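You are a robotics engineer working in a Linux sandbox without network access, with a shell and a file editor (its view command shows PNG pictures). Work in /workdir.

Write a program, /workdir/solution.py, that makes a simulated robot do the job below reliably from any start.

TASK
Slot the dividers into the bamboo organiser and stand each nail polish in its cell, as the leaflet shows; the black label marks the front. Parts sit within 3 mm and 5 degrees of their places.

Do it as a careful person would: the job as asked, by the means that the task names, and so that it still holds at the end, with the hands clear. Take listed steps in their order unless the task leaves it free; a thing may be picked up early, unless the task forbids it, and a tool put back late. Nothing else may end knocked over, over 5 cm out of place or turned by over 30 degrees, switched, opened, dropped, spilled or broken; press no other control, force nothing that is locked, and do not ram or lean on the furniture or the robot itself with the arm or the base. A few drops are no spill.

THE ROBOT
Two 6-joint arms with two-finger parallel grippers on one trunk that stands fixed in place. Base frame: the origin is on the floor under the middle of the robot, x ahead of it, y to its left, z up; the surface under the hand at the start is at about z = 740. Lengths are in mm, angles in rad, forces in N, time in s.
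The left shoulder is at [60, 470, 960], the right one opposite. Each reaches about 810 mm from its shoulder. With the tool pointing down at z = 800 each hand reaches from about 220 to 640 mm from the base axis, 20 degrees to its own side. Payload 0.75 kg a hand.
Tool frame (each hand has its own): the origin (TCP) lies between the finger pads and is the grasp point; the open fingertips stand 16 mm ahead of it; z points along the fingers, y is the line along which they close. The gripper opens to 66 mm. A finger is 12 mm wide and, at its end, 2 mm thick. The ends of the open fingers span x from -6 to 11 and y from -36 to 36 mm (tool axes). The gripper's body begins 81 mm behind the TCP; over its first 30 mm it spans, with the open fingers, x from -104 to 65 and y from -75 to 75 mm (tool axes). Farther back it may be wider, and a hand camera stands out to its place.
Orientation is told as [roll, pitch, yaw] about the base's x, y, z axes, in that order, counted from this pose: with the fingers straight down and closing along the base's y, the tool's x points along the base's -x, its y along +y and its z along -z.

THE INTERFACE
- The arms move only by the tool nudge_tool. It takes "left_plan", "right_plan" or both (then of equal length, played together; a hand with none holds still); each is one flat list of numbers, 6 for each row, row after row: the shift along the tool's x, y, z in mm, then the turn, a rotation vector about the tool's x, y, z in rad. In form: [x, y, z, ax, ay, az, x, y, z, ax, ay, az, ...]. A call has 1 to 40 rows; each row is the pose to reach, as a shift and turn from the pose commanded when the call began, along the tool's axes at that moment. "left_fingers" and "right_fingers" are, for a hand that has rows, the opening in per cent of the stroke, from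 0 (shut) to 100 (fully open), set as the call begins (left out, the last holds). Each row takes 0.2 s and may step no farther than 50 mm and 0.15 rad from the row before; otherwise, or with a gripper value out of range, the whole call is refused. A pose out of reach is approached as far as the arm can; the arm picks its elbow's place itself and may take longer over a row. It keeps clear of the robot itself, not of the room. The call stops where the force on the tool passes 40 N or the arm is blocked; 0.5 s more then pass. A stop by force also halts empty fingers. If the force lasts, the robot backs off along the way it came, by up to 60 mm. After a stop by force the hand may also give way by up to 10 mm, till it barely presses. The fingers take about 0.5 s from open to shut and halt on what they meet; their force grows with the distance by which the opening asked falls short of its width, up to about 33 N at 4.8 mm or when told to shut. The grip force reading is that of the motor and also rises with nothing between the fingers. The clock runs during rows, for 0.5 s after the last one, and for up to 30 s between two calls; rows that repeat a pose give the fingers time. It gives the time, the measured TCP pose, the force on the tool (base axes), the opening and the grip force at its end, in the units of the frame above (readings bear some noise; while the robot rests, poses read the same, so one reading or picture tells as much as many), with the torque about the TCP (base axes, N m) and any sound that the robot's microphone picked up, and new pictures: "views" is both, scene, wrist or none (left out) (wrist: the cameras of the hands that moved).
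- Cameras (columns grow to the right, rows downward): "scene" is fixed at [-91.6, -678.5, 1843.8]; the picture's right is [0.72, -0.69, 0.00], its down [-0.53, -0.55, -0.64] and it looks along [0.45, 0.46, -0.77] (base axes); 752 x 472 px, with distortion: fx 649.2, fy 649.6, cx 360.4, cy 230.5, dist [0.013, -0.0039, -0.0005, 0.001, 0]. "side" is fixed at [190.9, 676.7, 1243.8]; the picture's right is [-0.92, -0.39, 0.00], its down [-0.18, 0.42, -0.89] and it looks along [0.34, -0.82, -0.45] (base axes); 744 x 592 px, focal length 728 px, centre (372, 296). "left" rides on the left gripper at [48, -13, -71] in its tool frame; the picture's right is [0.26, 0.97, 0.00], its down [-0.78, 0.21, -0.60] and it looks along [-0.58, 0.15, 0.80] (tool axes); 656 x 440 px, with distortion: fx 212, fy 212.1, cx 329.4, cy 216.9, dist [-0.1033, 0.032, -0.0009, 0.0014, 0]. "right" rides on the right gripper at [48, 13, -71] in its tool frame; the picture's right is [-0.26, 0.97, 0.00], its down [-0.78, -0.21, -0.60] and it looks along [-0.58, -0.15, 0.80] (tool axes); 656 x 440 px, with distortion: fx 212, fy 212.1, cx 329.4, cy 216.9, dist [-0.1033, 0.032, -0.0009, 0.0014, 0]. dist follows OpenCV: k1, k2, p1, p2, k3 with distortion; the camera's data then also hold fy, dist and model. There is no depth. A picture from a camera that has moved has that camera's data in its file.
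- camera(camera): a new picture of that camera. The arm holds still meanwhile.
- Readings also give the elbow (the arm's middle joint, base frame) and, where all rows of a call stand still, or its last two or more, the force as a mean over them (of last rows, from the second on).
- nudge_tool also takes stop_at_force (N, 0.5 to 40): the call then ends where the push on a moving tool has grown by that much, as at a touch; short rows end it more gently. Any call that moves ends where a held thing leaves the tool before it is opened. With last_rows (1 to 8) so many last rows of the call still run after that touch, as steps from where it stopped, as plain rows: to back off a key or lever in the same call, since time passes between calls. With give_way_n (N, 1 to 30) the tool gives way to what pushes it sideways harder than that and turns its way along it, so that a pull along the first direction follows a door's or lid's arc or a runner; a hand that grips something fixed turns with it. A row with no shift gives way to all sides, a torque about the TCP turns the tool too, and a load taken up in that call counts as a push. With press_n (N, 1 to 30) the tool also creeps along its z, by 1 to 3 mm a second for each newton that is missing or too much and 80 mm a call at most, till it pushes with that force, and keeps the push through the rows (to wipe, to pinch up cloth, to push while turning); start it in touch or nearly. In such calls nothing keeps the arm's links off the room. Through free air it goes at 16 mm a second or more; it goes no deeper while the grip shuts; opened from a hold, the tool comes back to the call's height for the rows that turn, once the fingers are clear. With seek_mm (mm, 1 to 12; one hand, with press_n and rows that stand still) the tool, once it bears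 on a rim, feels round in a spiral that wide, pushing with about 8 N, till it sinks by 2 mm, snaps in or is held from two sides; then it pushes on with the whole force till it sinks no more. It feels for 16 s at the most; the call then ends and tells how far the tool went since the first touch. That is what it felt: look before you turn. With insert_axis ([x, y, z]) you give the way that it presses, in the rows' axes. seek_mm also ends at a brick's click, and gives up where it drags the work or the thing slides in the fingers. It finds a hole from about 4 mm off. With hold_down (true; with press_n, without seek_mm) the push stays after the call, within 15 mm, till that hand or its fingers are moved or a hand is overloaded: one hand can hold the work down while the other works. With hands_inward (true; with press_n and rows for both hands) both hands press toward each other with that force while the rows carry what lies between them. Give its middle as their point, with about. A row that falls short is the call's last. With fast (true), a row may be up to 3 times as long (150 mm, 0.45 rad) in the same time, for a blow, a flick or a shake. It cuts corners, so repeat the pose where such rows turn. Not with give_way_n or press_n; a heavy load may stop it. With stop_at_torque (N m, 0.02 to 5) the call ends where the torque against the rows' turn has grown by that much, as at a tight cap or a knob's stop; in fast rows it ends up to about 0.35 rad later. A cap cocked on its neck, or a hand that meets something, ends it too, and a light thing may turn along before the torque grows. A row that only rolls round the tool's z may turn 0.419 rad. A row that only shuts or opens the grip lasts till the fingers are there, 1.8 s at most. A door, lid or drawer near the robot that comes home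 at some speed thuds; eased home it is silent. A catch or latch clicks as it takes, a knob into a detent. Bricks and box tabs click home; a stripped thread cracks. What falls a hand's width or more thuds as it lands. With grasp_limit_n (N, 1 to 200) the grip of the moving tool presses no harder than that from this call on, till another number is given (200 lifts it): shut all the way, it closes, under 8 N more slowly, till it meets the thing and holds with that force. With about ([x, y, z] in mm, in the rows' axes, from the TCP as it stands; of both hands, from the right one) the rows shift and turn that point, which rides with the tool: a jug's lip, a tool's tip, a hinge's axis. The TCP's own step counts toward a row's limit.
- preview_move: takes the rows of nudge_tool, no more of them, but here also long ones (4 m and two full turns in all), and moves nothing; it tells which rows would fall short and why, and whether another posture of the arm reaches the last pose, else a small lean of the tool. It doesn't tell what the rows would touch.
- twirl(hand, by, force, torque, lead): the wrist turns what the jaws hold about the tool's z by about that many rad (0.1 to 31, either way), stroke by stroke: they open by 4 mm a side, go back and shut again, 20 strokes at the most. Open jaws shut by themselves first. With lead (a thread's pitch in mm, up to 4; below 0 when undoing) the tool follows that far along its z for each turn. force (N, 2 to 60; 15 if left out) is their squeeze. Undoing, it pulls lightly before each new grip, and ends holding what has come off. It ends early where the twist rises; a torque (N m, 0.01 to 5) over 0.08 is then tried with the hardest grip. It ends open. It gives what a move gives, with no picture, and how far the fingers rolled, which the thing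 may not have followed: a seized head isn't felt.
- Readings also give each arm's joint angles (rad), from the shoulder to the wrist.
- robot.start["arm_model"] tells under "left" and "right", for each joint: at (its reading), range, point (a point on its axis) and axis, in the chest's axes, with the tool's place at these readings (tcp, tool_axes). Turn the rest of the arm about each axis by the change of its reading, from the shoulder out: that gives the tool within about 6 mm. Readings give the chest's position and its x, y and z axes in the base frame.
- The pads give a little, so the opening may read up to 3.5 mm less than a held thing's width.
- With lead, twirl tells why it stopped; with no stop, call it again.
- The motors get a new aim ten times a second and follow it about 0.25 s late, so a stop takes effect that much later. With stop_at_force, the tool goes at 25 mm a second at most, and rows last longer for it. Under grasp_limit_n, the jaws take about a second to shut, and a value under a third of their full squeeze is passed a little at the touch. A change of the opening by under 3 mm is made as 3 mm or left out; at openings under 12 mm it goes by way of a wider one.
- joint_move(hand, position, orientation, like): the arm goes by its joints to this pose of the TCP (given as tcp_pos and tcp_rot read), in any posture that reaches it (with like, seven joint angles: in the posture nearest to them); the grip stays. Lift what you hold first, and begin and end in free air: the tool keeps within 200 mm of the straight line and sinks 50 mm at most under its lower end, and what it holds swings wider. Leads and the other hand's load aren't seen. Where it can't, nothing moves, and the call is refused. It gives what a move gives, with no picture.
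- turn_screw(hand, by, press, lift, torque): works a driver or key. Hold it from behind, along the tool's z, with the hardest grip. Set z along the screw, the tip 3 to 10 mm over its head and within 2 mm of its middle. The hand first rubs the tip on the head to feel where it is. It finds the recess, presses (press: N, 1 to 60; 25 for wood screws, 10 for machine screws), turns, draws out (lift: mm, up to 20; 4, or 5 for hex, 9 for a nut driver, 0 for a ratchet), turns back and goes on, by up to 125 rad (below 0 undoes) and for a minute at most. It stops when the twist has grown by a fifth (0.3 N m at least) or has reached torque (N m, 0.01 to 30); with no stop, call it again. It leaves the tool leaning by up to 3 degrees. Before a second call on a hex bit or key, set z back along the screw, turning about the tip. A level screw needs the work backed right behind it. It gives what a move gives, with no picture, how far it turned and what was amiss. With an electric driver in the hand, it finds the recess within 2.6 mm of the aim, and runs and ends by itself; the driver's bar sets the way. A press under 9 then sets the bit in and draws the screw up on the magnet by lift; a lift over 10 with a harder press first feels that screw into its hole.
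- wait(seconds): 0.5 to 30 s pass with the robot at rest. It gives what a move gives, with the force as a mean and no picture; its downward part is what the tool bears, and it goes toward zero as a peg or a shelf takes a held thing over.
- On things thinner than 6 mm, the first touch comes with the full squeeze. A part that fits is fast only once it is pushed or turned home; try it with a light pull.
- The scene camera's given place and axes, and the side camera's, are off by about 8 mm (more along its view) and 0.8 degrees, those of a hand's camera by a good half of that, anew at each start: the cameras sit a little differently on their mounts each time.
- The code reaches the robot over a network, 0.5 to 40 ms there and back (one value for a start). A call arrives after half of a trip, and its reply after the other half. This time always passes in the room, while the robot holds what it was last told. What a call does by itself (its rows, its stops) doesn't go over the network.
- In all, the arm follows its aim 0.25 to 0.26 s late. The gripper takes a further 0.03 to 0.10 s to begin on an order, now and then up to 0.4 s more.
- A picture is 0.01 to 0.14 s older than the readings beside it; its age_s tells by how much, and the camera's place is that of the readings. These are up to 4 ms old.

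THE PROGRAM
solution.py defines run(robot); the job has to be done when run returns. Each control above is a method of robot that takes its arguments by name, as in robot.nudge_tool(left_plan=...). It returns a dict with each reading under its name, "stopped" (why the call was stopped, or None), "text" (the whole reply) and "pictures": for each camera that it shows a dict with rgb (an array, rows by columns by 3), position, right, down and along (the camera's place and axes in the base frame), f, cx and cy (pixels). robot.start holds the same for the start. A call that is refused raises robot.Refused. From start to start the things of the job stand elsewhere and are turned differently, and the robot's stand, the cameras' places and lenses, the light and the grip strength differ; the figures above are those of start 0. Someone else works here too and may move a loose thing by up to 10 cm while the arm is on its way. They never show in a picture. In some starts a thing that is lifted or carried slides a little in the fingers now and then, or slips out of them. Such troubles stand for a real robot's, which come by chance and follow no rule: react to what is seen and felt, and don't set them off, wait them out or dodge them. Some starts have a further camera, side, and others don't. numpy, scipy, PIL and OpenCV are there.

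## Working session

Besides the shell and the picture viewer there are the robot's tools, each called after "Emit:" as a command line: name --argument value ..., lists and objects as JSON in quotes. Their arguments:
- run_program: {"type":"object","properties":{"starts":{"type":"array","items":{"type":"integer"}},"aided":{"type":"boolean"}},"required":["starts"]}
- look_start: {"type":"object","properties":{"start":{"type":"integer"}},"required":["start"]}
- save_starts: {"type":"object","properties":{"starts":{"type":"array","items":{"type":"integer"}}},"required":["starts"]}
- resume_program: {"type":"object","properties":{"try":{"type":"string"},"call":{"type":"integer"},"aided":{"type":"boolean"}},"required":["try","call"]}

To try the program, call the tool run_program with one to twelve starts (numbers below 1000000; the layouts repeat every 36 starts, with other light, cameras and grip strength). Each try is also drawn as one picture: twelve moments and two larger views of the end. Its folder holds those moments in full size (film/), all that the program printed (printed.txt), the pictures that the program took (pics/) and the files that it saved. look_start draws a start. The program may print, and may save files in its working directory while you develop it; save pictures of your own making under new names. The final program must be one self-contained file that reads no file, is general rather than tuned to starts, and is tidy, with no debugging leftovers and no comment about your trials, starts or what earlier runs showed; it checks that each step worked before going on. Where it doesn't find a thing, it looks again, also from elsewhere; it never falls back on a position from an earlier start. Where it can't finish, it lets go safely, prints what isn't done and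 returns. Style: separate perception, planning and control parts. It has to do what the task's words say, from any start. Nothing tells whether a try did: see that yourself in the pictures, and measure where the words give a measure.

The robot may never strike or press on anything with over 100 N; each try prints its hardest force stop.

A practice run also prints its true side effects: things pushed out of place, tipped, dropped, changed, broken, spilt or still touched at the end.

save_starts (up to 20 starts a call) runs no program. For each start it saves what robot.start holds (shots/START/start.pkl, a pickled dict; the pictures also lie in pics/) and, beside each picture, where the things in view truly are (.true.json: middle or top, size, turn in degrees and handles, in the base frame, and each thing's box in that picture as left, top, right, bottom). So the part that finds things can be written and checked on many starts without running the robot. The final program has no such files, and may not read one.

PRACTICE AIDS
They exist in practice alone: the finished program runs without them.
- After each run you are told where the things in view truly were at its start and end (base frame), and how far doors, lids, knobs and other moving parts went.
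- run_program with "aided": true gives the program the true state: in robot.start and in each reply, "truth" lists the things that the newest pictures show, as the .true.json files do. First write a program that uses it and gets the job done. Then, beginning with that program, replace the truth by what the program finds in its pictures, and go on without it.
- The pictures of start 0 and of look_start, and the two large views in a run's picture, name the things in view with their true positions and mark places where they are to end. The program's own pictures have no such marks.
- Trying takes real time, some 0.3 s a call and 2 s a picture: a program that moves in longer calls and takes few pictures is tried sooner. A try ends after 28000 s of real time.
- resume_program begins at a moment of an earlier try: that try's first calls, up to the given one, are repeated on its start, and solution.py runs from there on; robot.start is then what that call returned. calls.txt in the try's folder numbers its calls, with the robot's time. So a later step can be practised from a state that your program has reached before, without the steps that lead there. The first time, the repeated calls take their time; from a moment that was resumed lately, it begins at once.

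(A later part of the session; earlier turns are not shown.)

```bash
cd /workdir && cat src/60_planning* src/65_places*
```

```text
# --------------------------------------------------------------------------------------------------
# Planning, part 1: grips. A part is best taken so that it can go straight to its place. One that has
# fallen is taken as it can be, and set down where it can be taken better.
# --------------------------------------------------------------------------------------------------

Grip = collections.namedtuple("Grip", "tool opening width rise", defaults=[0.0])

TILTS = np.radians([10, 15, 20, 25, 30, 34, 38, 42])
DIVIDER_TILTS = TILTS[:6]
TURNS = np.array([flat_pose(0, 0, 0, angle) for angle in np.radians(np.arange(0, 360, 10))])
TURNING_COSTS = 30 * np.minimum(np.abs(wrap(np.radians(np.arange(0, 360, 10)))), 0.5)
EASY_REACH, DETOUR = 18.0, 90.0
DIVIDER_LIFT, BOTTLE_LIFT = 62.0, BOTTLE_HEIGHT + 20
STAND_FRONT, STAND_TOP = 188.0, 845.0
HAND_CORNERS = np.array([(x, side * y, z) for x, y, z in ((67, 28, -71), (40, 75, -81), (-40, 75, -81), (-115, 25, -95))
                         for side in (-1, 1)], float)
WALL_OPENING, DIVIDER_OPENING, SCOOP_OPENING, EDGE_OPENING, BOTTLE_OPENING, BOTTLE_RELEASE = 38.0, 19.0, 38.0, 56.0, 44.0, 32.0


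def heading(chain, points):
    return np.arctan2(points[..., 1] - chain.shoulder[1], points[..., 0] - chain.shoulder[0])


def askew(chain, tools):
    """How far the tool is turned from facing away from the shoulder."""
    return np.abs(wrap(np.arctan2(-tools[..., 0, 1], tools[..., 1, 1]) - heading(chain, tools[..., :3, 3])))


def tilt_of(held):
    """The tool's tilt when it holds an upright part at this pose in the part's frame."""
    return np.arctan2(-held[..., 2, 0], -held[..., 2, 2])


def backed(tool, way):
    """The tool drawn back, as nearly upward as can be without moving its fingers sideways."""
    return shifted(tool, way * unit(Z - tool[:3, 1] * tool[2, 1]))


def strain(chain, tools, lift, slack=0.0):
    """The overreach with the tool at these poses or lifted from them; infinite next to the robot's stand, less some slack."""
    lifted = tools + pose(Z * lift) - np.eye(4)
    corners = (tools[..., None, :3, :3] @ HAND_CORNERS[:, :, None])[..., 0] + tools[..., None, :3, 3]
    on_stand = ((corners[..., 0] < STAND_FRONT - slack) & (corners[..., 2] < STAND_TOP - slack)).any(-1)
    return np.where(on_stand, np.inf, np.maximum(chain.overreach(tools), chain.overreach(lifted)))


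def effort(overreach, tilt=0.0):
    """A cost that prefers an upright tool and a bent arm."""
    return np.where(overreach > 0, np.inf, np.degrees(np.abs(tilt)) + 1.2 * np.maximum(overreach + EASY_REACH, 0))


def crowding(grip, obstacles):
    """A cost of how deep some points lie in the hand, with 3 mm to spare, as its fingers open or shut."""
    local = apply(inverse(grip.tool), obstacles)
    openings = np.linspace(grip.opening if grip.rise else grip.width, grip.opening, 3)
    boxes = np.vstack([hand_shape(opening).boxes for opening in openings])
    local = local[(np.abs(local[:, 1]) < 81) & (np.abs(local[:, 0] + 26) < 100) & (local[:, 2] < 21)][:, None]
    depth = np.minimum(local - boxes[:, 0], boxes[:, 1] - local).min(-1).max(initial=-3) + 3
    return 5 * depth + 3 * max(depth - 5, 0) ** 2


def lowest_point(grip):
    """The height of the open fingers' lowest point, or of the hand's less some room to spare."""
    fingers = np.vstack([(hull + Y * grip.opening / 2) * (1, side, 1) for hull in FINGER_HULLS for side in (-1, 1)])
    return min(apply(grip.tool, fingers)[:, 2].min(), apply(grip.tool, HAND_CORNERS)[:, 2].min() - 20)


def cheapest(chain, options, obstacles, floor):
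    """Of some (cost, grip) pairs, the best when crowding is counted in; its grip is None if none will do."""
    least, best = np.inf, None
    for cost, grip in sorted(options, key=lambda option: option[0]):
        if cost >= least:
            break
        if lowest_point(grip) > floor:
            cost += crowding(grip, obstacles)
            if cost < least and chain.is_easy(grip.tool):
                least, best = cost, grip
    return least, best


def top_grip(along, tilt, depth):
    """The tool's pose for holding a top edge that runs along x, the fingers centred on a point of it."""
    return tool_pose((along + (5 + depth) * np.sin(tilt), 0, -depth), 0, tilt)


def best_hold(kind, tilt):
    """Dividers are held deep, and midway between two notches, so that the fingers end up inside cells."""
    return (0 if kind == "long" else -PITCH / 2), tilt, (15 if tilt < 0.48 else 10)


def serves(kind, held):
    """Whether a divider that is held so can go into its slot, the fingers passing those that it crosses."""
    tilt = tilt_of(held)
    along = np.abs(held[..., 0, 3] - (5 - held[..., 2, 3]) * np.sin(tilt))
    placed = along < PITCH + 5 if kind == "long" else np.abs(along - PITCH / 2) < 9
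    return placed & (held[..., 1, 1] > 0.9) & (tilt > -0.05) & (tilt < 0.65)


def facing_away(chain, place):
    """A divider's pose or the same turned end for end, whichever points away from the shoulder."""
    return nearest_half_turn(place, flat_pose(0, 0, 0, heading(chain, place[:3, 3])))


def lies_flat(place):
    return abs(place[2, 1]) > 0.97


def pinching(place, slant):
    """For fingers that lean less than a divider by slant: the pose they are centred on, their opening and their rise.

    They right the divider about its bottom edge as they shut. If it lies flat, one finger first goes under its top
    edge and raises that.
    """
    if lies_flat(place):
        return place @ pose(rotation=turn(X, -slant)) @ pose(np.sign(slant) * (SCOOP_OPENING / 2 - 6) * Y), SCOOP_OPENING, 26.0
    righted = place @ turn_about(-Z * DIVIDER_HEIGHT, X, -slant)
    return righted @ pose(-10 * np.sin(slant) * Y), DIVIDER_OPENING + 62 * abs(np.sin(slant)), 0.0


def face_grips(chain, kind, place, slot):
    """Grips on a divider's faces, with their costs."""
    end, holds, costs = DIVIDER_HALF[kind] - 10, [], []
    for along, tilt, depth in itertools.product(np.unique(np.clip(grid_lines(21) / 2, -end, end)),
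                                                (-0.26, 0, *DIVIDER_TILTS, 0.8), (5,) if lies_flat(place) else (15, 10, 5)):
        best_along, _, deepest = best_hold(kind, tilt)
        if depth <= deepest:
            holds.append(top_grip(along, tilt, depth))
            costs.append(abs(along - best_along) / 1.2 + 5 * (deepest - depth) + 200 * max(0.17 - tilt, 0))
    holds, lean = np.array(holds), np.arctan2(place[2, 1], place[2, 2])
    in_slot = np.where(serves(kind, holds), strain(chain, slot @ holds, DIVIDER_LIFT), np.inf)
    for hand_lean, facing in itertools.product(np.radians([0, 15, 30, 45]), (np.eye(4), HALF_TURN)):
        if -0.13 < abs(lean) - hand_lean < 0.95:
            slant = lean - np.copysign(hand_lean, lean)
            centre, opening, rise = pinching(place, slant)
            tools = centre @ facing @ holds
            here = strain(chain, tools, DIVIDER_LIFT)
            efforts = np.minimum(effort(np.maximum(here, in_slot), tilt_of(holds)), DETOUR + effort(here, tilt_of(holds)))
            for tool, cost in zip(tools, costs + efforts + 6 * askew(chain, tools) + 40 * abs(slant) + 20 * hand_lean):
                yield cost, Grip(tool, opening, DIVIDER_THICKNESS, rise)


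def edge_grips(chain, kind, place):
    """Grips across the long edges of a divider that lies about flat, with their costs."""
    flat = place @ pose(-Z * DIVIDER_HEIGHT / 2, turn(X, -np.copysign(np.pi / 2, place[2, 1])))
    alongs = np.r_[grid_lines(3 if kind == "long" else 4), np.multiply((-1, 1), DIVIDER_HALF[kind] - 7)]
    for facing, along, tilt in itertools.product((np.eye(4), HALF_TURN), alongs, np.radians(np.arange(-24, 37, 12))):
        tool = flat @ facing @ tool_pose((along, 0, 5 * abs(np.sin(tilt)) - 3.5), 0, tilt) @ pose((-3.5, 0, -15.6))
        if flat[2, 2] > 0.8:
            cost = 4 * DETOUR + effort(strain(chain, tool, DIVIDER_LIFT), tilt) + abs(along) / 6 + 6 * askew(chain, tool)
            yield cost, Grip(tool, EDGE_OPENING, DIVIDER_HEIGHT)


def entry_pose(kind, inset, near, far):
    """A divider in its slot's frame: drawn back by inset from the near wall, its ends this high over the rim."""
    half = DIVIDER_HALF[kind]
    return pose((inset - half, 0, near), turn(Y, (near - far) / (2 * half))) @ pose((half, 0, DIVIDER_HEIGHT))


def cap_grip(tilt, yaw=0.0, cap=Z * CAP_MIDDLE):
    """The tool's pose with the pads on the middle of a bottle's cap."""
    return tool_pose(cap, yaw, tilt) @ pose(-PAD_MIDDLE)


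def cell_costs(chain, tools, obstacles):
    """The cost of standing a bottle in its cell with the tool at each of these poses."""
    costs = effort(strain(chain, tools, BOTTLE_LIFT)) + np.where(askew(chain, tools) < 1.2, 6 * askew(chain, tools), np.inf)
    for index in np.flatnonzero(np.isfinite(costs)):
        costs[index] += crowding(Grip(tools[index], BOTTLE_RELEASE, 2 * CAP_RADIUS), obstacles)
    return costs


def standing_grips(chain, place, cell, obstacles):
    """Grips on a standing bottle, with their costs; the best ones let it stand in its cell turned as it is now."""
    for tilt in (*TILTS[2:], 0.9, 1.05, 1.2):
        tools, in_cell = place @ TURNS @ cap_grip(tilt), cell_costs(chain, cell @ TURNS @ cap_grip(tilt), obstacles)
        costs = effort(strain(chain, tools, BOTTLE_LIFT), tilt) + 6 * askew(chain, tools)
        for index, (tool, cost) in enumerate(zip(tools, costs)):
            onward = (in_cell + np.roll(TURNING_COSTS, index)).min() if tilt <= TILTS[-1] else np.inf
            yield cost + min(onward, DETOUR), Grip(tool, BOTTLE_OPENING, 2 * CAP_RADIUS)


def lying_grips(chain, place):
    """Grips on a fallen bottle's cap, with their costs; the best ones let the hand stand it up and lean it least sideways."""
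    cap, axis = apply(place, Z * CAP_MIDDLE), place[:3, 2]
    for half_turns, tilt, roll in itertools.product((0, 1), np.radians(np.arange(-70, 71, 5)), np.linspace(-0.66, 0.66, 7)):
        tool = turn_about(cap, axis, roll) @ cap_grip(tilt, np.arctan2(axis[1], axis[0]) + half_turns * np.pi, cap)
        upright = tilt_of(inverse(place) @ tool)
        if abs(upright) < 2.1:
            cost = effort(strain(chain, tool, BOTTLE_LIFT), tilt / 2) + 6 * askew(chain, tool) + 40 * abs(upright - 0.2)
            cost += 60 * abs(roll) + DETOUR * (not -0.9 < upright < 1.3)
            yield cost, Grip(tool, BOTTLE_OPENING - 14 * abs(roll), 2 * CAP_RADIUS)


def plan_grip(scene, chain, name, failed):
    """The best grip on a part, however it stands or lies, shunning the tool poses that have failed; or None."""
    place, goal, obstacles = scene.pose(name), scene.pose("organiser") @ PARTS[name], scene.obstacles(name)
    if name in SLOTS:
        kind = DIVIDER_KINDS[name]
        options = [*face_grips(chain, kind, place, facing_away(chain, goal)), *edge_grips(chain, kind, place)]
    else:
        options = standing_grips(chain, place, goal, obstacles) if scene.is_upright(name) else lying_grips(chain, place)
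    options = [(cost + 25 * sum(np.linalg.norm(grip.tool[:3, 3] - tool[:3, 3]) < 20 for tool in failed), grip)
               for cost, grip in options]
    floor = min(TABLE + FLOOR + 1, apply(place, scene.shapes[name].surface())[:, 2].min() - 2.5)
    return cheapest(chain, options, obstacles, floor)[1]


def plan_turn(scene, chain, colour):
    """The turn with which the held bottle is best stood in its cell, or None if it is not held fit for that."""
    held = scene.pose("right tool", colour)
    costs = TURNING_COSTS + cell_costs(chain, scene.pose("organiser") @ CELLS[colour] @ TURNS @ held, scene.obstacles(colour))
    return TURNS[costs.argmin()] if costs.min() < DETOUR and -0.2 < tilt_of(held) < 0.95 else None


def clearance(places, half, outlines):
    """The gap between a rectangle at each of these poses and the nearest of some convex outlines or the stand."""
    local = np.c_[rectangle(np.eye(4), half), np.zeros(4), np.ones(4)]
    corners = (places[..., None, :2, :] @ local[:, :, None])[..., 0]
    gaps = [corners[..., 0].min(-1) - STAND_FRONT + 22]
    for outline in outlines:
        sides = unit(np.roll(outline, 1, 0) - outline)
        normals = np.broadcast_to(sides[:, ::-1] * (1, -1), places.shape[:-2] + outline.shape)
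        axes = np.concatenate([places[..., :2, :2], np.swapaxes(normals, -1, -2)], -1)
        own, other = corners @ axes, outline @ axes
        gaps.append(np.maximum(own.min(-2) - other.max(-2), other.min(-2) - own.max(-2)).max(-1))
    return np.min(gaps, axis=0)


def table_rests(chain, name, held, points, outlines):
    """Poses of a held part on free spots of the table, with their costs: upright, else lying, else as it hangs."""
    span = np.vstack(outlines)[:, 1]
    spots = np.array([flat_pose(x, y, TABLE, heading(chain, np.array([x, y])) + yaw) for x in range(280, 500, 35)
                      for y in np.arange(span.min() - 70, span.max() + 70, 35) for yaw in np.linspace(-1.2, 1.2, 7)])
    room = clearance(spots, (40 if name in CELLS else DIVIDER_HALF[DIVIDER_KINDS[name]], 40), outlines)
    spots, room = spots[room > 15], room[room > 15]
    steep = spots @ tool_pose(Z * 30, 0, DIVIDER_TILTS[-1])
    awkward = (strain(chain, steep, DIVIDER_LIFT) > 0) | ~np.array([chain.is_easy(tool) for tool in steep], bool)
    radius = np.linalg.norm(spots[:, :2, 3] - chain.shoulder[:2], axis=1)
    costs = np.abs(radius - 430) / 10 + np.maximum(50 - room, 0) / 2 + 45 * awkward
    tilts = {0.2: 3 * DETOUR, tilt_of(held): 0} if abs(held[2, 1]) < 0.5 else {0.0: 3 * DETOUR}
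    if name in CELLS:
        tilts[tilt_of(held) - np.copysign(np.pi / 2, tilt_of(held))] = 2 * DETOUR
    for tilt, extra in tilts.items():
        place = tool_pose((0, 0, 0), 0, tilt) @ inverse(held)
        place = shifted(place, -np.r_[apply(place, middle_of(name))[:2], apply(place, points)[:, 2].min()])
        yield from zip(costs + extra, spots @ place)


def rim_rests(organiser, held):
    """A divider held by its edges, laid flat along a wall of the organiser so that a finger can get under its top edge."""
    up = -np.sign(held[1, 2]) * Z
    for out in (X, Y, -X, -Y):
        top_edge = out * (np.abs(out[:2]) @ ORGANISER_HALF + (DIVIDER_HEIGHT - WALL - RIB) / 2 - 1)
        yield organiser @ pose(top_edge + Z * (RIM + DIVIDER_THICKNESS / 2), np.array([np.cross(up, out), up, out]).T)


def plan_rest(scene, side, outlines):
    """The pose at which to set the held part down, or None."""
    chain, name, width = scene.chains[side], scene.held(side), scene.opening[side]
    held, obstacles = scene.pose(f"{side} tool", name), scene.obstacles(name)
    rests = list(table_rests(chain, name, held, scene.shapes[name].surface(), outlines))
    for place in rim_rests(scene.pose("organiser"), held) if name in SLOTS and width > DIVIDER_HEIGHT / 2 else ():
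        slot = facing_away(chain, scene.pose("organiser") @ SLOTS[name])
        retaking, _ = cheapest(chain, face_grips(chain, DIVIDER_KINDS[name], place, slot), obstacles, TABLE + FLOOR)
        rests.append((retaking / 2, place))
    tools = np.array([place @ held for _, place in rests]).reshape(-1, 4, 4)
    costs = [cost for cost, _ in rests] + effort(strain(chain, tools, DIVIDER_LIFT)) + 6 * askew(chain, tools)
    _, grip = cheapest(chain, [(cost, Grip(tool, width + 16, width)) for cost, tool in zip(costs, tools)], obstacles, TABLE - 3)
    return None if grip is None else grip.tool @ inverse(held)
# --------------------------------------------------------------------------------------------------
# Planning, part 2: where the organiser has to stand for the left hand to reach all its slots and the
# right hand all its cells, how it gets there, and where the cameras look from.
# --------------------------------------------------------------------------------------------------

MOST_EFFORT = 48.0
LOOKOUTS = ((500, 230, 1030, 0.0, 0.2), (540, 340, 990, -0.3, 0.1), (350, 170, 1000, -0.2, 0.5), (330, 180, 1030, 0.0, 0.0),
            (380, 420, 1030, 0.3, 0.1))
LOW_LOOKOUTS = tuple((x, y + 50, z - 70, yaw, tilt) for x, y, z, yaw, tilt in LOOKOUTS)


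def wall_grips(side):
    """The tool's poses, in the organiser's frame, for holding either side wall; the least tilted first."""
    return [facing @ pose((0, (1 if side == "left" else -1) * (ORGANISER_HALF[1] - 6), RIM)) @ top_grip(x, tilt, 4)
            for tilt in TILTS for x in (-0.5 * PITCH, 0.5 * PITCH, -1.5 * PITCH) for facing in (np.eye(4), HALF_TURN)]


def wall_costs(chain, side, places):
    """The effort of each wall grip (first axis) with the organiser at each pose."""
    costs = []
    for grip in wall_grips(side):
        tools = places @ grip
        outward = np.where(tools[..., 0, 0] < 0, 0, np.inf)
        costs.append(effort(strain(chain, tools, 30), tilt_of(grip)) + outward)
    return np.array(costs)


def plan_wall_grips(chains, path):
    """A grip for each hand that serves for as much of the path as can be, and how many poses that is."""
    costs = {side: np.maximum.accumulate(wall_costs(chains[side], side, path), axis=1) for side in SIDES}
    count = min(np.isfinite(costs[side]).sum(1).max() for side in SIDES)
    return {side: wall_grips(side)[costs[side][:, count - 1].argmin()] for side in SIDES}, count


def divider_strain(chain, places, kind, tilt):
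    """The strain of holding a divider at these poses, with the tool facing away from the shoulder."""
    away = ((places[..., :2, 3] - chain.shoulder[:2]) * places[..., :2, 0]).sum(-1) >= 0
    places = np.where(away[..., None, None], places, places @ HALF_TURN)
    return strain(chain, places @ top_grip(*best_hold(kind, tilt)), DIVIDER_LIFT)


def bottle_strain(chain, feet, tilt):
    """The strain of holding a bottle at these feet, or carrying it over them, with the tool facing away from the shoulder."""
    out, _, up = apply(cap_grip(tilt), chain.wrist)
    radius = np.linalg.norm(feet[..., :2] - chain.shoulder[:2], axis=-1) + out
    return np.maximum(*[chain.excess(radius, feet[..., 2] + lift + up - chain.shoulder[2]) for lift in (0, BOTTLE_LIFT)])


def stage_efforts(chains, places, stage):
    """The least effort of putting in each part of a stage (first axis) with the organiser at each pose."""
    if stage == "bottles":
        strains = [[bottle_strain(chains["right"], (places @ cell)[..., :3, 3], tilt) for tilt in TILTS]
                   for cell in CELLS.values()]
    else:
        strains = [[divider_strain(chains["left"], places @ slot, stage, tilt) for tilt in DIVIDER_TILTS]
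                   for name, slot in SLOTS.items() if DIVIDER_KINDS[name] == stage]
    return np.array([np.min([effort(s, tilt) for s, tilt in zip(by_tilt, TILTS)], axis=0) for by_tilt in strains])


class SlideMap:
    """The poses to which both hands can slide the organiser past some outlines, and the best ways there."""

    GRID = np.arange(296, 700, 8.0), np.arange(-256, 200, 8.0), np.radians(np.arange(-70, 41, 5))
    SCALE = np.array([1, 1, 130])

    def __init__(self, chains, start, outlines):
        self.chains, self.height = chains, start[2, 3]
        self.facing = np.eye(4) if start[0, 0] > 0 else HALF_TURN
        cells = np.vstack([self._cell(start), list(itertools.product(*self.GRID))])
        places = np.tile(pose(Z * self.height), (len(cells), 1, 1))
        places[:, :2, 3], places[:, :3, :3] = cells[:, :2], Rotation.from_rotvec(np.outer(cells[:, 2], Z)).as_matrix()
        room = clearance(places, ORGANISER_HALF, outlines)
        free = room > min(4, room[0] - 4)
        for side in SIDES:
            free[free] = np.isfinite(wall_costs(chains[side], side, places[free])).any(0)
        free[0] = True
        self.cells, self.places, self.room = cells[free], places[free] @ self.facing, room[free]
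        first, second = cKDTree(self.cells * self.SCALE).query_pairs(18.5, output_type="ndarray").T
        length = np.linalg.norm((self.cells[first] - self.cells[second]) * self.SCALE, axis=1) + 0.01
        tightness = np.maximum(18 - np.minimum(self.room[first], self.room[second]), 0)
        graph = coo_matrix((length * (1 + (tightness / 8) ** 2), (first, second)), (len(self.cells),) * 2)
        self.travel, self.previous = dijkstra(graph, directed=False, indices=0, return_predecessors=True)

    def _cell(self, place):
        return np.r_[place[:2, 3], yaw_of(place @ self.facing)]

    def path(self, goal):
        """Poses from the start to the goal, or as near to it as the organiser gets."""
        misses = np.linalg.norm((self.cells - self._cell(goal)) * self.SCALE, axis=1)
        index = np.where(np.isfinite(self.travel), misses, np.inf).argmin()
        cells = [self._cell(goal)] if misses[index] < 12 else []
        while index >= 0:
            cells.insert(0, self.cells[index])
            index = self.previous[index]
        cells = np.array(cells)
        for _ in range(3):
            cells[1:-1] = (cells[:-2] + cells[1:-1] + cells[2:]) / 3
        return np.array([flat_pose(x, y, self.height, yaw) @ self.facing for x, y, yaw in cells])

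    def workplace(self, stages):
        """The pose that suits the first stage and as many after it as can be, or None."""
        usable = np.isfinite(self.travel) & (self.room > 7)
        places = self.places[usable]
        travel = (self.travel[usable] / 25 + np.maximum(15 - self.room[usable], 0)
                  + 5 * np.abs(self.cells[usable, 2] - self.cells[0, 2]))
        by_stage = [stage_efforts(self.chains, places, stage) for stage in stages]
        for count in range(len(stages), 0, -1):
            efforts = np.concatenate(by_stage[:count])
            costs = np.where(efforts.max(0) < MOST_EFFORT - 8, (efforts.max(0) + efforts.mean(0)) / 2 + travel, np.inf)
            if np.isfinite(costs).any():
                return places[costs.argmin()]
        return None


def lookout_pose(side, x, y, z, yaw, tilt):
    sign = 1 if side == "left" else -1
    return tool_pose((x, sign * y, z), sign * yaw, tilt)


def viewpoints(chain, point):
    """Poses of the tool for its camera to look down at a point from the left, from the right and from straight behind."""
    yaw, found = heading(chain, point), []
    for roll in (-0.4, 0.4, 0.0):
        tools = (turn_about(point, turn(Z, yaw) @ X, roll) @ tool_pose(point, yaw, tilt) @ pose((55, 0, -220))
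                 for tilt in (0.2, 0.05, 0.4, -0.15, 0.6, 0.8))
        found += itertools.islice((tool for tool in tools if chain.overreach(tool) < -10 and chain.is_easy(tool)), 1)
    return found


def watching_pose(chain, point, line=None):
    """The free hand's pose for looking at a point from its own side, and well across a line there; or None."""
    options = []
    for degrees, away, tilt in itertools.product(range(50, 161, 10), (300, 250), (55, 40, 25)):
        yaw = -np.sign(chain.shoulder[1]) * np.radians(degrees)
        eye = point + turn(Z, yaw) @ (-away, 0, 0.57 * away)
        tool = tool_pose(eye, yaw, np.radians(tilt)) @ pose((-48, 0, 71))
        cramped = (max(chain.overreach(tool) + 15, 0) + max(eye[0] - 620, 0)
                   + max(270 - np.linalg.norm(apply(tool, chain.wrist) - chain.shoulder), 0))
        lengthwise = 0 if line is None else max(0.64 - abs(line @ turn(Z, yaw) @ Y), 0)
        options.append((abs(degrees - 110) / 10 - away / 25 - tilt / 10 + cramped + 40 * lengthwise, tool))
    return next((tool for _, tool in sorted(options, key=lambda option: option[0]) if chain.posture(tool) is not None), None)
```

```bash
cd /workdir && cat src/70_control* src/80_worker*
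```

```text
# --------------------------------------------------------------------------------------------------
# Control, part 1: moving the soft arms. A joint rests short of its aim by a lag that depends on the
# way it last moved; the lags are learnt on the go and put into the rows.
# --------------------------------------------------------------------------------------------------

class Trouble(Exception):
    """A step that did not work."""


class Arm:
    SAG = np.array([0, 8, 3, 0, 0, 0]) / 1000
    FRICTION = np.array([2, 16, 6, 2, 3, 2.5]) / 1000
    LEAST_STEP = 0.0012

    def __init__(self, side, scene):
        self.side, self.scene, self.chain = side, scene, scene.chains[side]
        self.lag = {1: self.SAG - self.FRICTION, -1: self.SAG + self.FRICTION}
        self.way = np.zeros(6)
        self.in_step = False
        self.aim = self.angles - self.SAG

    @property
    def angles(self):
        return self.scene.angles[self.side]

    @property
    def tool(self):
        return self.scene.pose(f"{self.side} tool")

    @property
    def flipped(self):
        """Whether the wrist has rolled over into its other, cramped posture."""
        return abs(self.angles[3]) > 1.9

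    def solve(self, goal, near=None):
        """The joint readings at which the tool truly is at the goal, or None."""
        offsets = self.scene.frames[f"{self.side} arm"].offsets
        end = goal @ inverse(self.scene.frames[f"{self.side} tool"].local)
        angles = self.chain.solve(end, (self.angles if near is None else near) + offsets)
        return None if angles is None else angles - offsets

    def course(self, goals):
        """Joint readings for a series of tool poses, bridging those that are out of reach or would roll the wrist over."""
        course, last, wrung = [self.angles], self.angles, False
        for goal in goals:
            angles = self.solve(goal, last)
            if angles is not None and abs(angles[3]) > 1.7 and not self.flipped:
                angles, wrung = self.solve(goal, Chain.mirrored(angles)), True
            course.append(np.full(6, np.nan) if angles is None else angles)
            last = last if angles is None else angles
        if angles is None:
            raise Trouble(f"the {self.side} hand cannot reach {np.round(goals[-1][:3, 3])}")
        course, rows = np.array(course), np.arange(len(course))
        course[1:-1][wrung & (np.abs(course[1:-1, 3]) > 0.7), 3:] = np.nan
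        return np.array([np.interp(rows[1:], rows[np.isfinite(joint)], joint[np.isfinite(joint)]) for joint in course.T]).T

    @property
    def slack_aim(self):
        return self.angles - (self.lag[1] + self.lag[-1]) / 2

    def eased(self, goal, point):
        """The goal, leant slightly about a point so that the stiff joints need not move the wrist in or out."""
        now, then = (apply(place, self.chain.wrist) - self.chain.shoulder for place in (self.tool, goal))
        lean = (np.hypot(*now[:2]) - np.hypot(*then[:2])) / (then + self.chain.shoulder - point)[2]
        leant = turn_about(point, unit(np.cross(Z, then)), np.clip(lean, -0.018, 0.018)) @ goal
        return leant if self.chain.overreach(leant) < 2 else goal

    def swung(self, goal, anchor, point, shift):
        """The goal, turned by the wrist alone about an anchor so that a point moves sideways, to the anchor's left."""
        axis = unit(apply(goal, self.chain.wrist) - anchor)
        return turn_about(anchor, axis, shift / np.linalg.norm(np.cross(axis, point - anchor))) @ goal

    def aims(self, course):
        """The aims that make the joints follow a course. A joint with no way to go only stops pressing."""
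        held, self.way, aims = self.angles.copy(), np.zeros(6), []
        self.began = held.copy()
        resting = np.clip(held - self.aim, self.lag[1], self.lag[-1])
        for angles in course:
            moves = np.abs(angles - held) > self.LEAST_STEP
            self.way = np.where(moves, np.sign(angles - held), self.way)
            held = np.where(moves | ((angles - held) * self.way > 0), angles, held)
            aims.append(held - np.where(self.way > 0, self.lag[1], np.where(self.way < 0, self.lag[-1], resting)))
        return aims

    def rows(self, aims):
        """The rows of one call, which count from the pose aimed at so far."""
        start = inverse(self.chain.forward(self.aim)[0])
        self.aim = aims[-1]
        return [float(value) for aim in aims for value in pose_twist(start @ self.chain.forward(aim)[0])]

    def step_size(self, first, second):
        """How many rows a change of aim needs at the least."""
        step = gap(self.chain.forward(first)[0], self.chain.forward(second)[0])
        return max(np.linalg.norm(step[:3]) / 45, np.linalg.norm(step[3:]) / 0.13, np.abs(second - first).max() / 0.2)

    def learn_lags(self):
        lags = self.angles - self.aim
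        stuck = (self.angles - self.began) * self.way < 0.002
        for joint in np.flatnonzero(self.way):
            way = int(self.way[joint])
            surprise = np.clip(lags[joint] - self.lag[way][joint], -0.02, 0.02)
            if not stuck[joint]:
                self.lag[way][joint] += 0.7 * surprise
                self.lag[-way][joint] += 0.2 * surprise
            elif surprise * way < 0:
                self.lag[way][joint] += surprise
        middle = (self.lag[1] + self.lag[-1]) / 2
        friction = np.clip(middle - self.lag[1], 0.0005, 2.5 * self.FRICTION)
        self.lag = {1: middle - friction, -1: middle + friction}


class Body:
    """Both arms, their grippers and the cameras. A move that is stopped, or loses its load, raises Trouble."""

    def __init__(self, robot, scene):
        self.robot, self.scene = robot, scene
        self.arms = {side: Arm(side, scene) for side in SIDES}
        self.shut = dict.fromkeys(SIDES, False)

    def tool(self, side):
        return self.arms[side].tool

    def _call(self, control, sides, **arguments):
        before = dict(self.scene.opening)
        reply = control(**arguments)
        self.scene.read(reply)
        stopped = reply["stopped"] or ("a pose was out of reach" if "out of reach" in reply["text"] else None)
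        for side in sides if stopped else ():
            self.arms[side].aim, self.arms[side].in_step = self.arms[side].slack_aim, False
        for side in SIDES:
            name = self.scene.held(side)
            if name and self.scene.opening[side] < before[side] / 3:
                self.scene.lose(name)
                raise Trouble(f"{title(name)} slipped out of the fingers")
        if stopped:
            raise Trouble(stopped)

    def draw_back(self, side):
        """Raises a hand and draws it in by shoulder and elbow alone, which any posture allows."""
        angles = self.arms[side].angles
        self.play({side: [np.r_[angles[0], 0.1, 1.5, np.clip(angles[3:], -2.9, 2.9)]] * 2})

    def get_in_step(self, side):
        """Goes by the joints to where the hand is, which tells exactly what the arm aims at, and rights its wrist."""
        arm = self.arms[side]
        arm.aim, arm.in_step = arm.slack_aim, True
        place = arm.chain.forward(arm.aim)[0]
        if arm.flipped:
            arm.aim = Chain.mirrored(arm.aim)
        try:
            self._call(self.robot.joint_move, [side], hand=side, position=place[:3, 3].tolist(),
                       orientation=Rotation.from_matrix(place[:3, :3] @ DOWNWARD).as_euler("xyz").tolist(),
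                       like=np.insert(arm.aim, 2, 0).tolist())
        except self.robot.Refused:
            arm.aim, arm.in_step = arm.slack_aim, False

    def play(self, aims, openings=None):
        """Plays aims for one or both arms, in as many rows and calls as they need."""
        rows, options = {side: [] for side in aims}, {}
        last = {side: self.arms[side].aim for side in aims}
        for row in zip(*aims.values()):
            count = int(max(self.arms[side].step_size(last[side], aim) for side, aim in zip(aims, row))) + 1
            for side, aim in zip(aims, row):
                rows[side] += [last[side] + (aim - last[side]) * (i + 1) / count for i in range(count)]
                last[side] = aim
        for side, opening in (openings or {}).items():
            options[f"{side}_fingers"], self.shut[side] = float(min(100 * opening / FULL_OPENING, 100)), bool(opening == 0)
        for first in range(0, len(next(iter(rows.values()))), 40):
            before = {side: self.arms[side].aim for side in aims}
            plans = {f"{side}_plan": self.arms[side].rows(rows[side][first:first + 40]) for side in aims}
            try:
                self._call(self.robot.nudge_tool, aims, **plans, **options)
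            except self.robot.Refused as refusal:
                for side in aims:
                    self.arms[side].aim = before[side]
                raise Trouble(f"a move was refused: {refusal}") from refusal

    def follow(self, goals, free=True, openings=None, rest=1):
        """Takes the tools through series of poses, one a row. Lags are learnt where nothing is touched."""
        courses = {side: self.arms[side].course(poses) for side, poses in goals.items()}
        aims = {side: self.arms[side].aims(course) for side, course in courses.items()}
        self.play({side: rows + rows[-1:] * rest for side, rows in aims.items()}, openings)
        for side in goals if free else ():
            if self.arms[side].flipped:
                raise Trouble(f"the {side} wrist has rolled over")
            self.arms[side].learn_lags()

    def move(self, goals, step=30.0, **options):
        """Moves the tools in straight lines, through a list of poses or to one, at up to step mm a row."""
        poses = {}
        for side, goal in goals.items():
            corners = [self.tool(side)] + (goal if isinstance(goal, list) else [goal])
            lines = [self.arms[side].chain.line(start, end, step) for start, end in zip(corners, corners[1:])]
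            poses[side] = list(itertools.chain(*lines))
        longest = max(map(len, poses.values()))
        self.follow({side: rows + rows[-1:] * (longest - len(rows)) for side, rows in poses.items()}, **options)

    def descend(self, goals, heights, tip=(0, 0, 0), step=10.0):
        """Brings a point of the tool down to these heights over its goal in turn, each step mending the last."""
        for height in heights:
            stops = {side: backed(goal, height) for side, goal in goals.items()}
            self.move({side: self.arms[side].eased(stop, apply(stop, tip)) for side, stop in stops.items()}, step=step)

    def fingers(self, openings):
        """Opens or shuts grippers with the arms at rest."""
        aims = {side: self.arms[side].aims([self.arms[side].angles] * 4) for side in openings}
        self.play(aims, openings)

    def look(self, cameras):
        pictures = [self.robot.camera(camera=camera)["pictures"][camera] for camera in cameras]
        return [self.scene.view(picture, camera) for picture, camera in zip(pictures, cameras)]
# --------------------------------------------------------------------------------------------------
# Control, part 2: looking for things, reaching for them, taking them and setting them down.
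# The left hand handles the dividers and the right hand the bottles; the free hand's camera watches.
# --------------------------------------------------------------------------------------------------

SAFE_HEIGHT = TABLE + 130
HELD_DIVIDER, HELD_BOTTLE = spread((1.5, 0.3, 1.2), (0.7, 0.7, 0.3)), spread((2, 2, 1.5), (1.5, 1.5, 0))


def hand_for(name):
    return "right" if name in CELLS else "left"


def other_hand(side):
    return "right" if side == "left" else "left"


class Worker:
    def __init__(self, robot):
        self.scene = Scene(robot.start)
        self.body = Body(robot, self.scene)
        self.tray, self.failed_grips = None, []

    # Looking

    def observe(self, cameras, names):
        """Takes a picture with each camera and refines the named things; gives those that were seen."""
        views = self.body.look(cameras)
        return {name for view in views for name in names if self.scene.track(view, name)}

    def go_to_lookout(self, lookout):
        free = [side for side in SIDES if not self.scene.held(side)]
        self.travel({side: lookout_pose(side, *lookout) for side in free}, dict.fromkeys(free, FULL_OPENING))

    def search(self, names):
        """Looks from one lookout after another until each of the named things has been seen twice at one place."""
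        scene, sightings = self.scene, dict.fromkeys(names, 0)
        for lookout in LOOKOUTS + LOW_LOOKOUTS:
            self.go_to_lookout(lookout)
            for side, view in zip(SIDES, self.body.look(SIDES)):
                for name in names:
                    if sightings[name] and scene.track(view, name):
                        sightings[name] += 1
                    elif sightings[name] < 2 and (name == "organiser" or side == hand_for(name)) and scene.find(view, name):
                        sightings[name] = 1
            if min(sightings.values()) >= 2:
                return
        raise Trouble("not found: " + ", ".join(title(name) for name in names if sightings[name] < 2))

    def tour(self, side, stations):
        """Yields a picture from each pose of one hand, while the other keeps out of the way."""
        for tool in stations:
            self.travel({side: tool, other_hand(side): lookout_pose(other_hand(side), *LOOKOUTS[-1])}, {side: FULL_OPENING})
            view, = self.body.look([side])
            self.scene.locate([view], "organiser")
            self.scene.track(view, "rack")
            yield view

    def seek(self, name):
        """Looks for a lost part, round where it was last and then from afar, until three pictures agree on its pose."""
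        scene, side, suspected, sightings = self.scene, hand_for(name), None, 0
        for holder in ("organiser", "rack"):
            scene.loosen(holder, level_spread(4, 1))
        point = last = np.r_[apply(scene.pose(name), middle_of(name))[:2], TABLE + 25]
        for afar, radius in zip((False, False, True, False, False), (300, 500, 1200, 1200, 1200)):
            stations = [] if afar else viewpoints(scene.chains[side], point)
            if len(stations) < 2:
                stations = [lookout_pose(side, *lookout) for lookout in LOOKOUTS]
            views = []
            for view in self.tour(side, stations):
                seen = sightings > 0 and scene.track(view, name)
                if seen is False:
                    scene.lose(name)
                    sightings, seen = 0, scene.find(view, name, suspected)
                sightings += bool(seen)
                if sightings == 3:
                    return
                views.append(view)
            suspected = scene.suspect(views, name, last, radius)
            point = point if suspected is None else apply(suspected, middle_of(name))
        scene.lose(name)
        raise Trouble(f"{title(name)} is not to be found")

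    def expect(self, cameras, name):
        """Makes sure where a thing is, and first what carries it. Its neighbours are brought up to date on the way."""
        scene, views = self.scene, self.body.look(cameras)
        holder = scene.parent(name) if name in PARTS else name
        if holder != "table" and scene.locate(views, holder) is False:
            self.search([holder])
        elif name in PARTS and scene.locate(views, name) is False:
            raise Trouble(f"{title(name)} is not where it was")
        elif name in CELLS:
            for other in scene.others(name):
                if other in CELLS and distance(scene.pose(other), scene.pose(name), 0) < 120:
                    scene.locate(views, other)

    def see_held(self, side, views, shift, degrees):
        """Sees how a part lies in the fingers, in which it may have slid and pivoted by about so much."""
        scene, name = self.scene, self.scene.held(side)
        for size in ((shift, degrees), (10, 10), (10, 25)):
            scene.loosen(name, pivot_spread(scene.pose(f"{side} fingers", name), *size))
            if scene.locate(views, name):
                return
        raise Trouble(f"{title(name)} is not seen in the fingers")

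    def watch(self, side, shift, degrees):
        """Looks from both hands at the organiser and at what this hand holds."""
        scene, before = self.scene, self.scene.pose("organiser")
        scene.loosen("organiser", level_spread(1.0, 0.3))
        views = self.body.look([other_hand(side), side])
        if not scene.locate(views, "organiser"):
            self.search(["organiser"])
        elif distance(before, scene.pose("organiser")) < 20:
            return self.see_held(side, views, shift, degrees)
        raise Trouble("the organiser has been moved")

    def watcher(self, side, point, line=None):
        """The goal of the free hand for watching this one at work at a point."""
        other = other_hand(side)
        tool = watching_pose(self.scene.chains[other], point, line)
        return {other: lookout_pose(other, *LOOKOUTS[-1]) if tool is None else tool}

    def outlines(self, but=None):
        """What is covered of the table, the organiser aside."""
        loose = [name for name in self.scene.others(but) if name in PARTS and self.scene.parent(name) == "table"]
        return [self.tray] + [self.scene.outline(name) for name in ["rack"] + loose]

    # Moving

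    def raised(self, side, place, rise):
        """The pose lifted, and leant away from the shoulder by as little as keeps it within reach."""
        chain, goal = self.scene.chains[side], shifted(place, Z * rise)
        axis = turn(Z, heading(chain, goal[:3, 3])) @ -Y
        leant = (pose(goal[:3, 3], turn(axis, angle) @ goal[:3, :3]) for angle in np.radians(np.arange(0, 40)))
        return next((place for place in leant if chain.overreach(place) < 0), goal)

    def lift(self, sides, rise, **options):
        self.body.move({side: self.raised(side, self.body.tool(side), rise) for side in sides}, **options)

    def safe_height(self, side, goal, clear):
        """The tool's height at which what it holds stays this far over the table as it turns on its way to a goal."""
        scene, name = self.scene, self.scene.held(side)
        if not name:
            return SAFE_HEIGHT
        points = apply(scene.pose(name, f"{side} tool"), scene.shapes[name].surface())
        way = scene.chains[side].line(self.body.tool(side), goal, 60)
        return TABLE + clear - min((points @ tool[2, :3]).min() for tool in way)

    def travel(self, goals, openings=None, clear=FLOOR + BOTTLE_LIFT):
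        """Takes hands to poses by way of a safe height."""
        routes = {}
        for side, goal in goals.items():
            start, height = self.body.tool(side), self.safe_height(side, goal, clear)
            far = np.linalg.norm(gap(start, goal)[[0, 1, 3, 4, 5]] * (1, 1, 100, 100, 100)) > 15
            routes[side] = [self.raised(side, place, height - place[2, 3]) for place in (start, goal)
                            if far and place[2, 3] < height - 3] + [goal]
        self.body.move(routes, openings=openings)

    def reach_for(self, name, plan, watcher):
        """Brings open fingers down round a thing, following it if it is moved. The plan gives each hand's grip."""
        scene, body = self.scene, self.body
        for _ in range(4):
            before, grips = scene.pose(name), plan()
            self.travel({**watcher, **{side: self.raised(side, backed(grip.tool, 65), 0) for side, grip in grips.items()}},
                        {**dict.fromkeys(watcher, FULL_OPENING), **{side: grip.opening for side, grip in grips.items()}})
            for heights in ((28,), (10, 0)):
                self.expect(list(grips), name)
                goals = {side: scene.pose(name) @ inverse(before) @ grip.tool for side, grip in grips.items()}
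                astray = any(distance(body.tool(side), goal) > 150 for side, goal in goals.items())
                if astray or distance(before, scene.pose(name)) > 15:
                    break
                body.descend(goals, heights)
            else:
                return grips
        raise Trouble(f"{title(name)} does not stay where it is seen")

    def close_on(self, name, grips):
        """Shuts the fingers and makes sure that they hold something as wide as was planned."""
        for side, grip in grips.items():
            if grip.rise:
                self.lift([side], grip.rise, step=5, free=False)
        self.body.fingers(dict.fromkeys(grips, 0))
        if not all(max(grip.width - 6, 1.5) < self.scene.opening[side] < grip.width + 3 for side, grip in grips.items()):
            raise Trouble(f"{title(name)} is not in the fingers")

    def take(self, name):
        """Takes hold of a part. If that fails, the part has to be looked for anew."""
        scene, side = self.scene, hand_for(name)

        def plan():
            grip = plan_grip(scene, scene.chains[side], name, self.failed_grips)
            if grip is None:
                raise Trouble(f"{title(name)} is out of reach")
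            return {side: grip}

        goal = scene.pose("organiser") @ PARTS[name]
        points = [np.r_[place[:2, 3], TABLE + RIM + 15] for place in (goal, scene.pose(name))]
        nearest = min(points, key=lambda point: abs(point[1] - scene.chains[other_hand(side)].shoulder[1]))
        try:
            self.close_on(name, self.reach_for(name, plan, self.watcher(side, nearest, goal[:3, 0] if name in SLOTS else None)))
        except Trouble:
            scene.lose(name)
            self.failed_grips += [self.body.tool(side)] * self.body.shut[side]
            raise
        scene.pinch(side, name, HELD_BOTTLE if name in CELLS else HELD_DIVIDER)

    def set_down(self, side):
        """Sets the held part down where it can be taken better."""
        scene, body, name = self.scene, self.body, self.scene.held(side)
        for _ in range(3):
            rest = plan_rest(scene, side, self.outlines(name) + [scene.outline("organiser")])
            if rest is None:
                raise Trouble(f"there is no place to set {title(name)} down")
            tool, point = rest @ scene.pose(f"{side} tool", name), apply(rest, middle_of(name))
            watcher = self.watcher(side, point + Z * 40, None if name in CELLS else rest[:3, 0])
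            self.travel({side: self.raised(side, tool, 45), **watcher})
            views = body.look([other_hand(side), side])
            for holder in ("organiser", "rack"):
                scene.locate(views, holder)
            self.see_held(side, views, 6, 5)
            if distance(tool, rest @ scene.pose(f"{side} tool", name)) < 25:
                break
        tool = rest @ scene.pose(f"{side} tool", name)
        body.move({side: shifted(tool, Z * 12)}, step=10)
        body.move({side: shifted(tool, Z * -3)}, step=4, free=False)
        own_axes = adjoint(pose(rotation=rest[:3, :3].T))
        scene.place(name, scene.support(name, rest), rest, own_axes @ spread((4, 4, 1), (1, 1, 1.5)) @ own_axes.T)
        self.let_go(side, scene.opening[side] + 16)

    def let_go(self, side, opening, rise=75):
        self.body.fingers({side: opening})
        self.body.move({side: self.raised(side, backed(self.body.tool(side), rise), 0)}, step=15)

    def recover(self):
        """Lets go of whatever is not carried, and lifts both hands clear."""
        body, scene = self.body, self.scene
        shut = [side for side in SIDES if body.shut[side] and not scene.held(side)]
        if shut:
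            body.fingers({side: scene.opening[side] + 14 for side in shut})
        for side, arm in body.arms.items():
            rise = SAFE_HEIGHT - arm.tool[2, 3]
            if rise > 15 and arm.solve(self.raised(side, arm.tool, rise)) is not None:
                self.lift([side], rise, step=15, free=False)
            if arm.flipped or arm.tool[2, 3] < SAFE_HEIGHT - 30:
                body.draw_back(side)
        for side, arm in body.arms.items():
            if arm.flipped or not arm.in_step:
                body.get_in_step(side)
```

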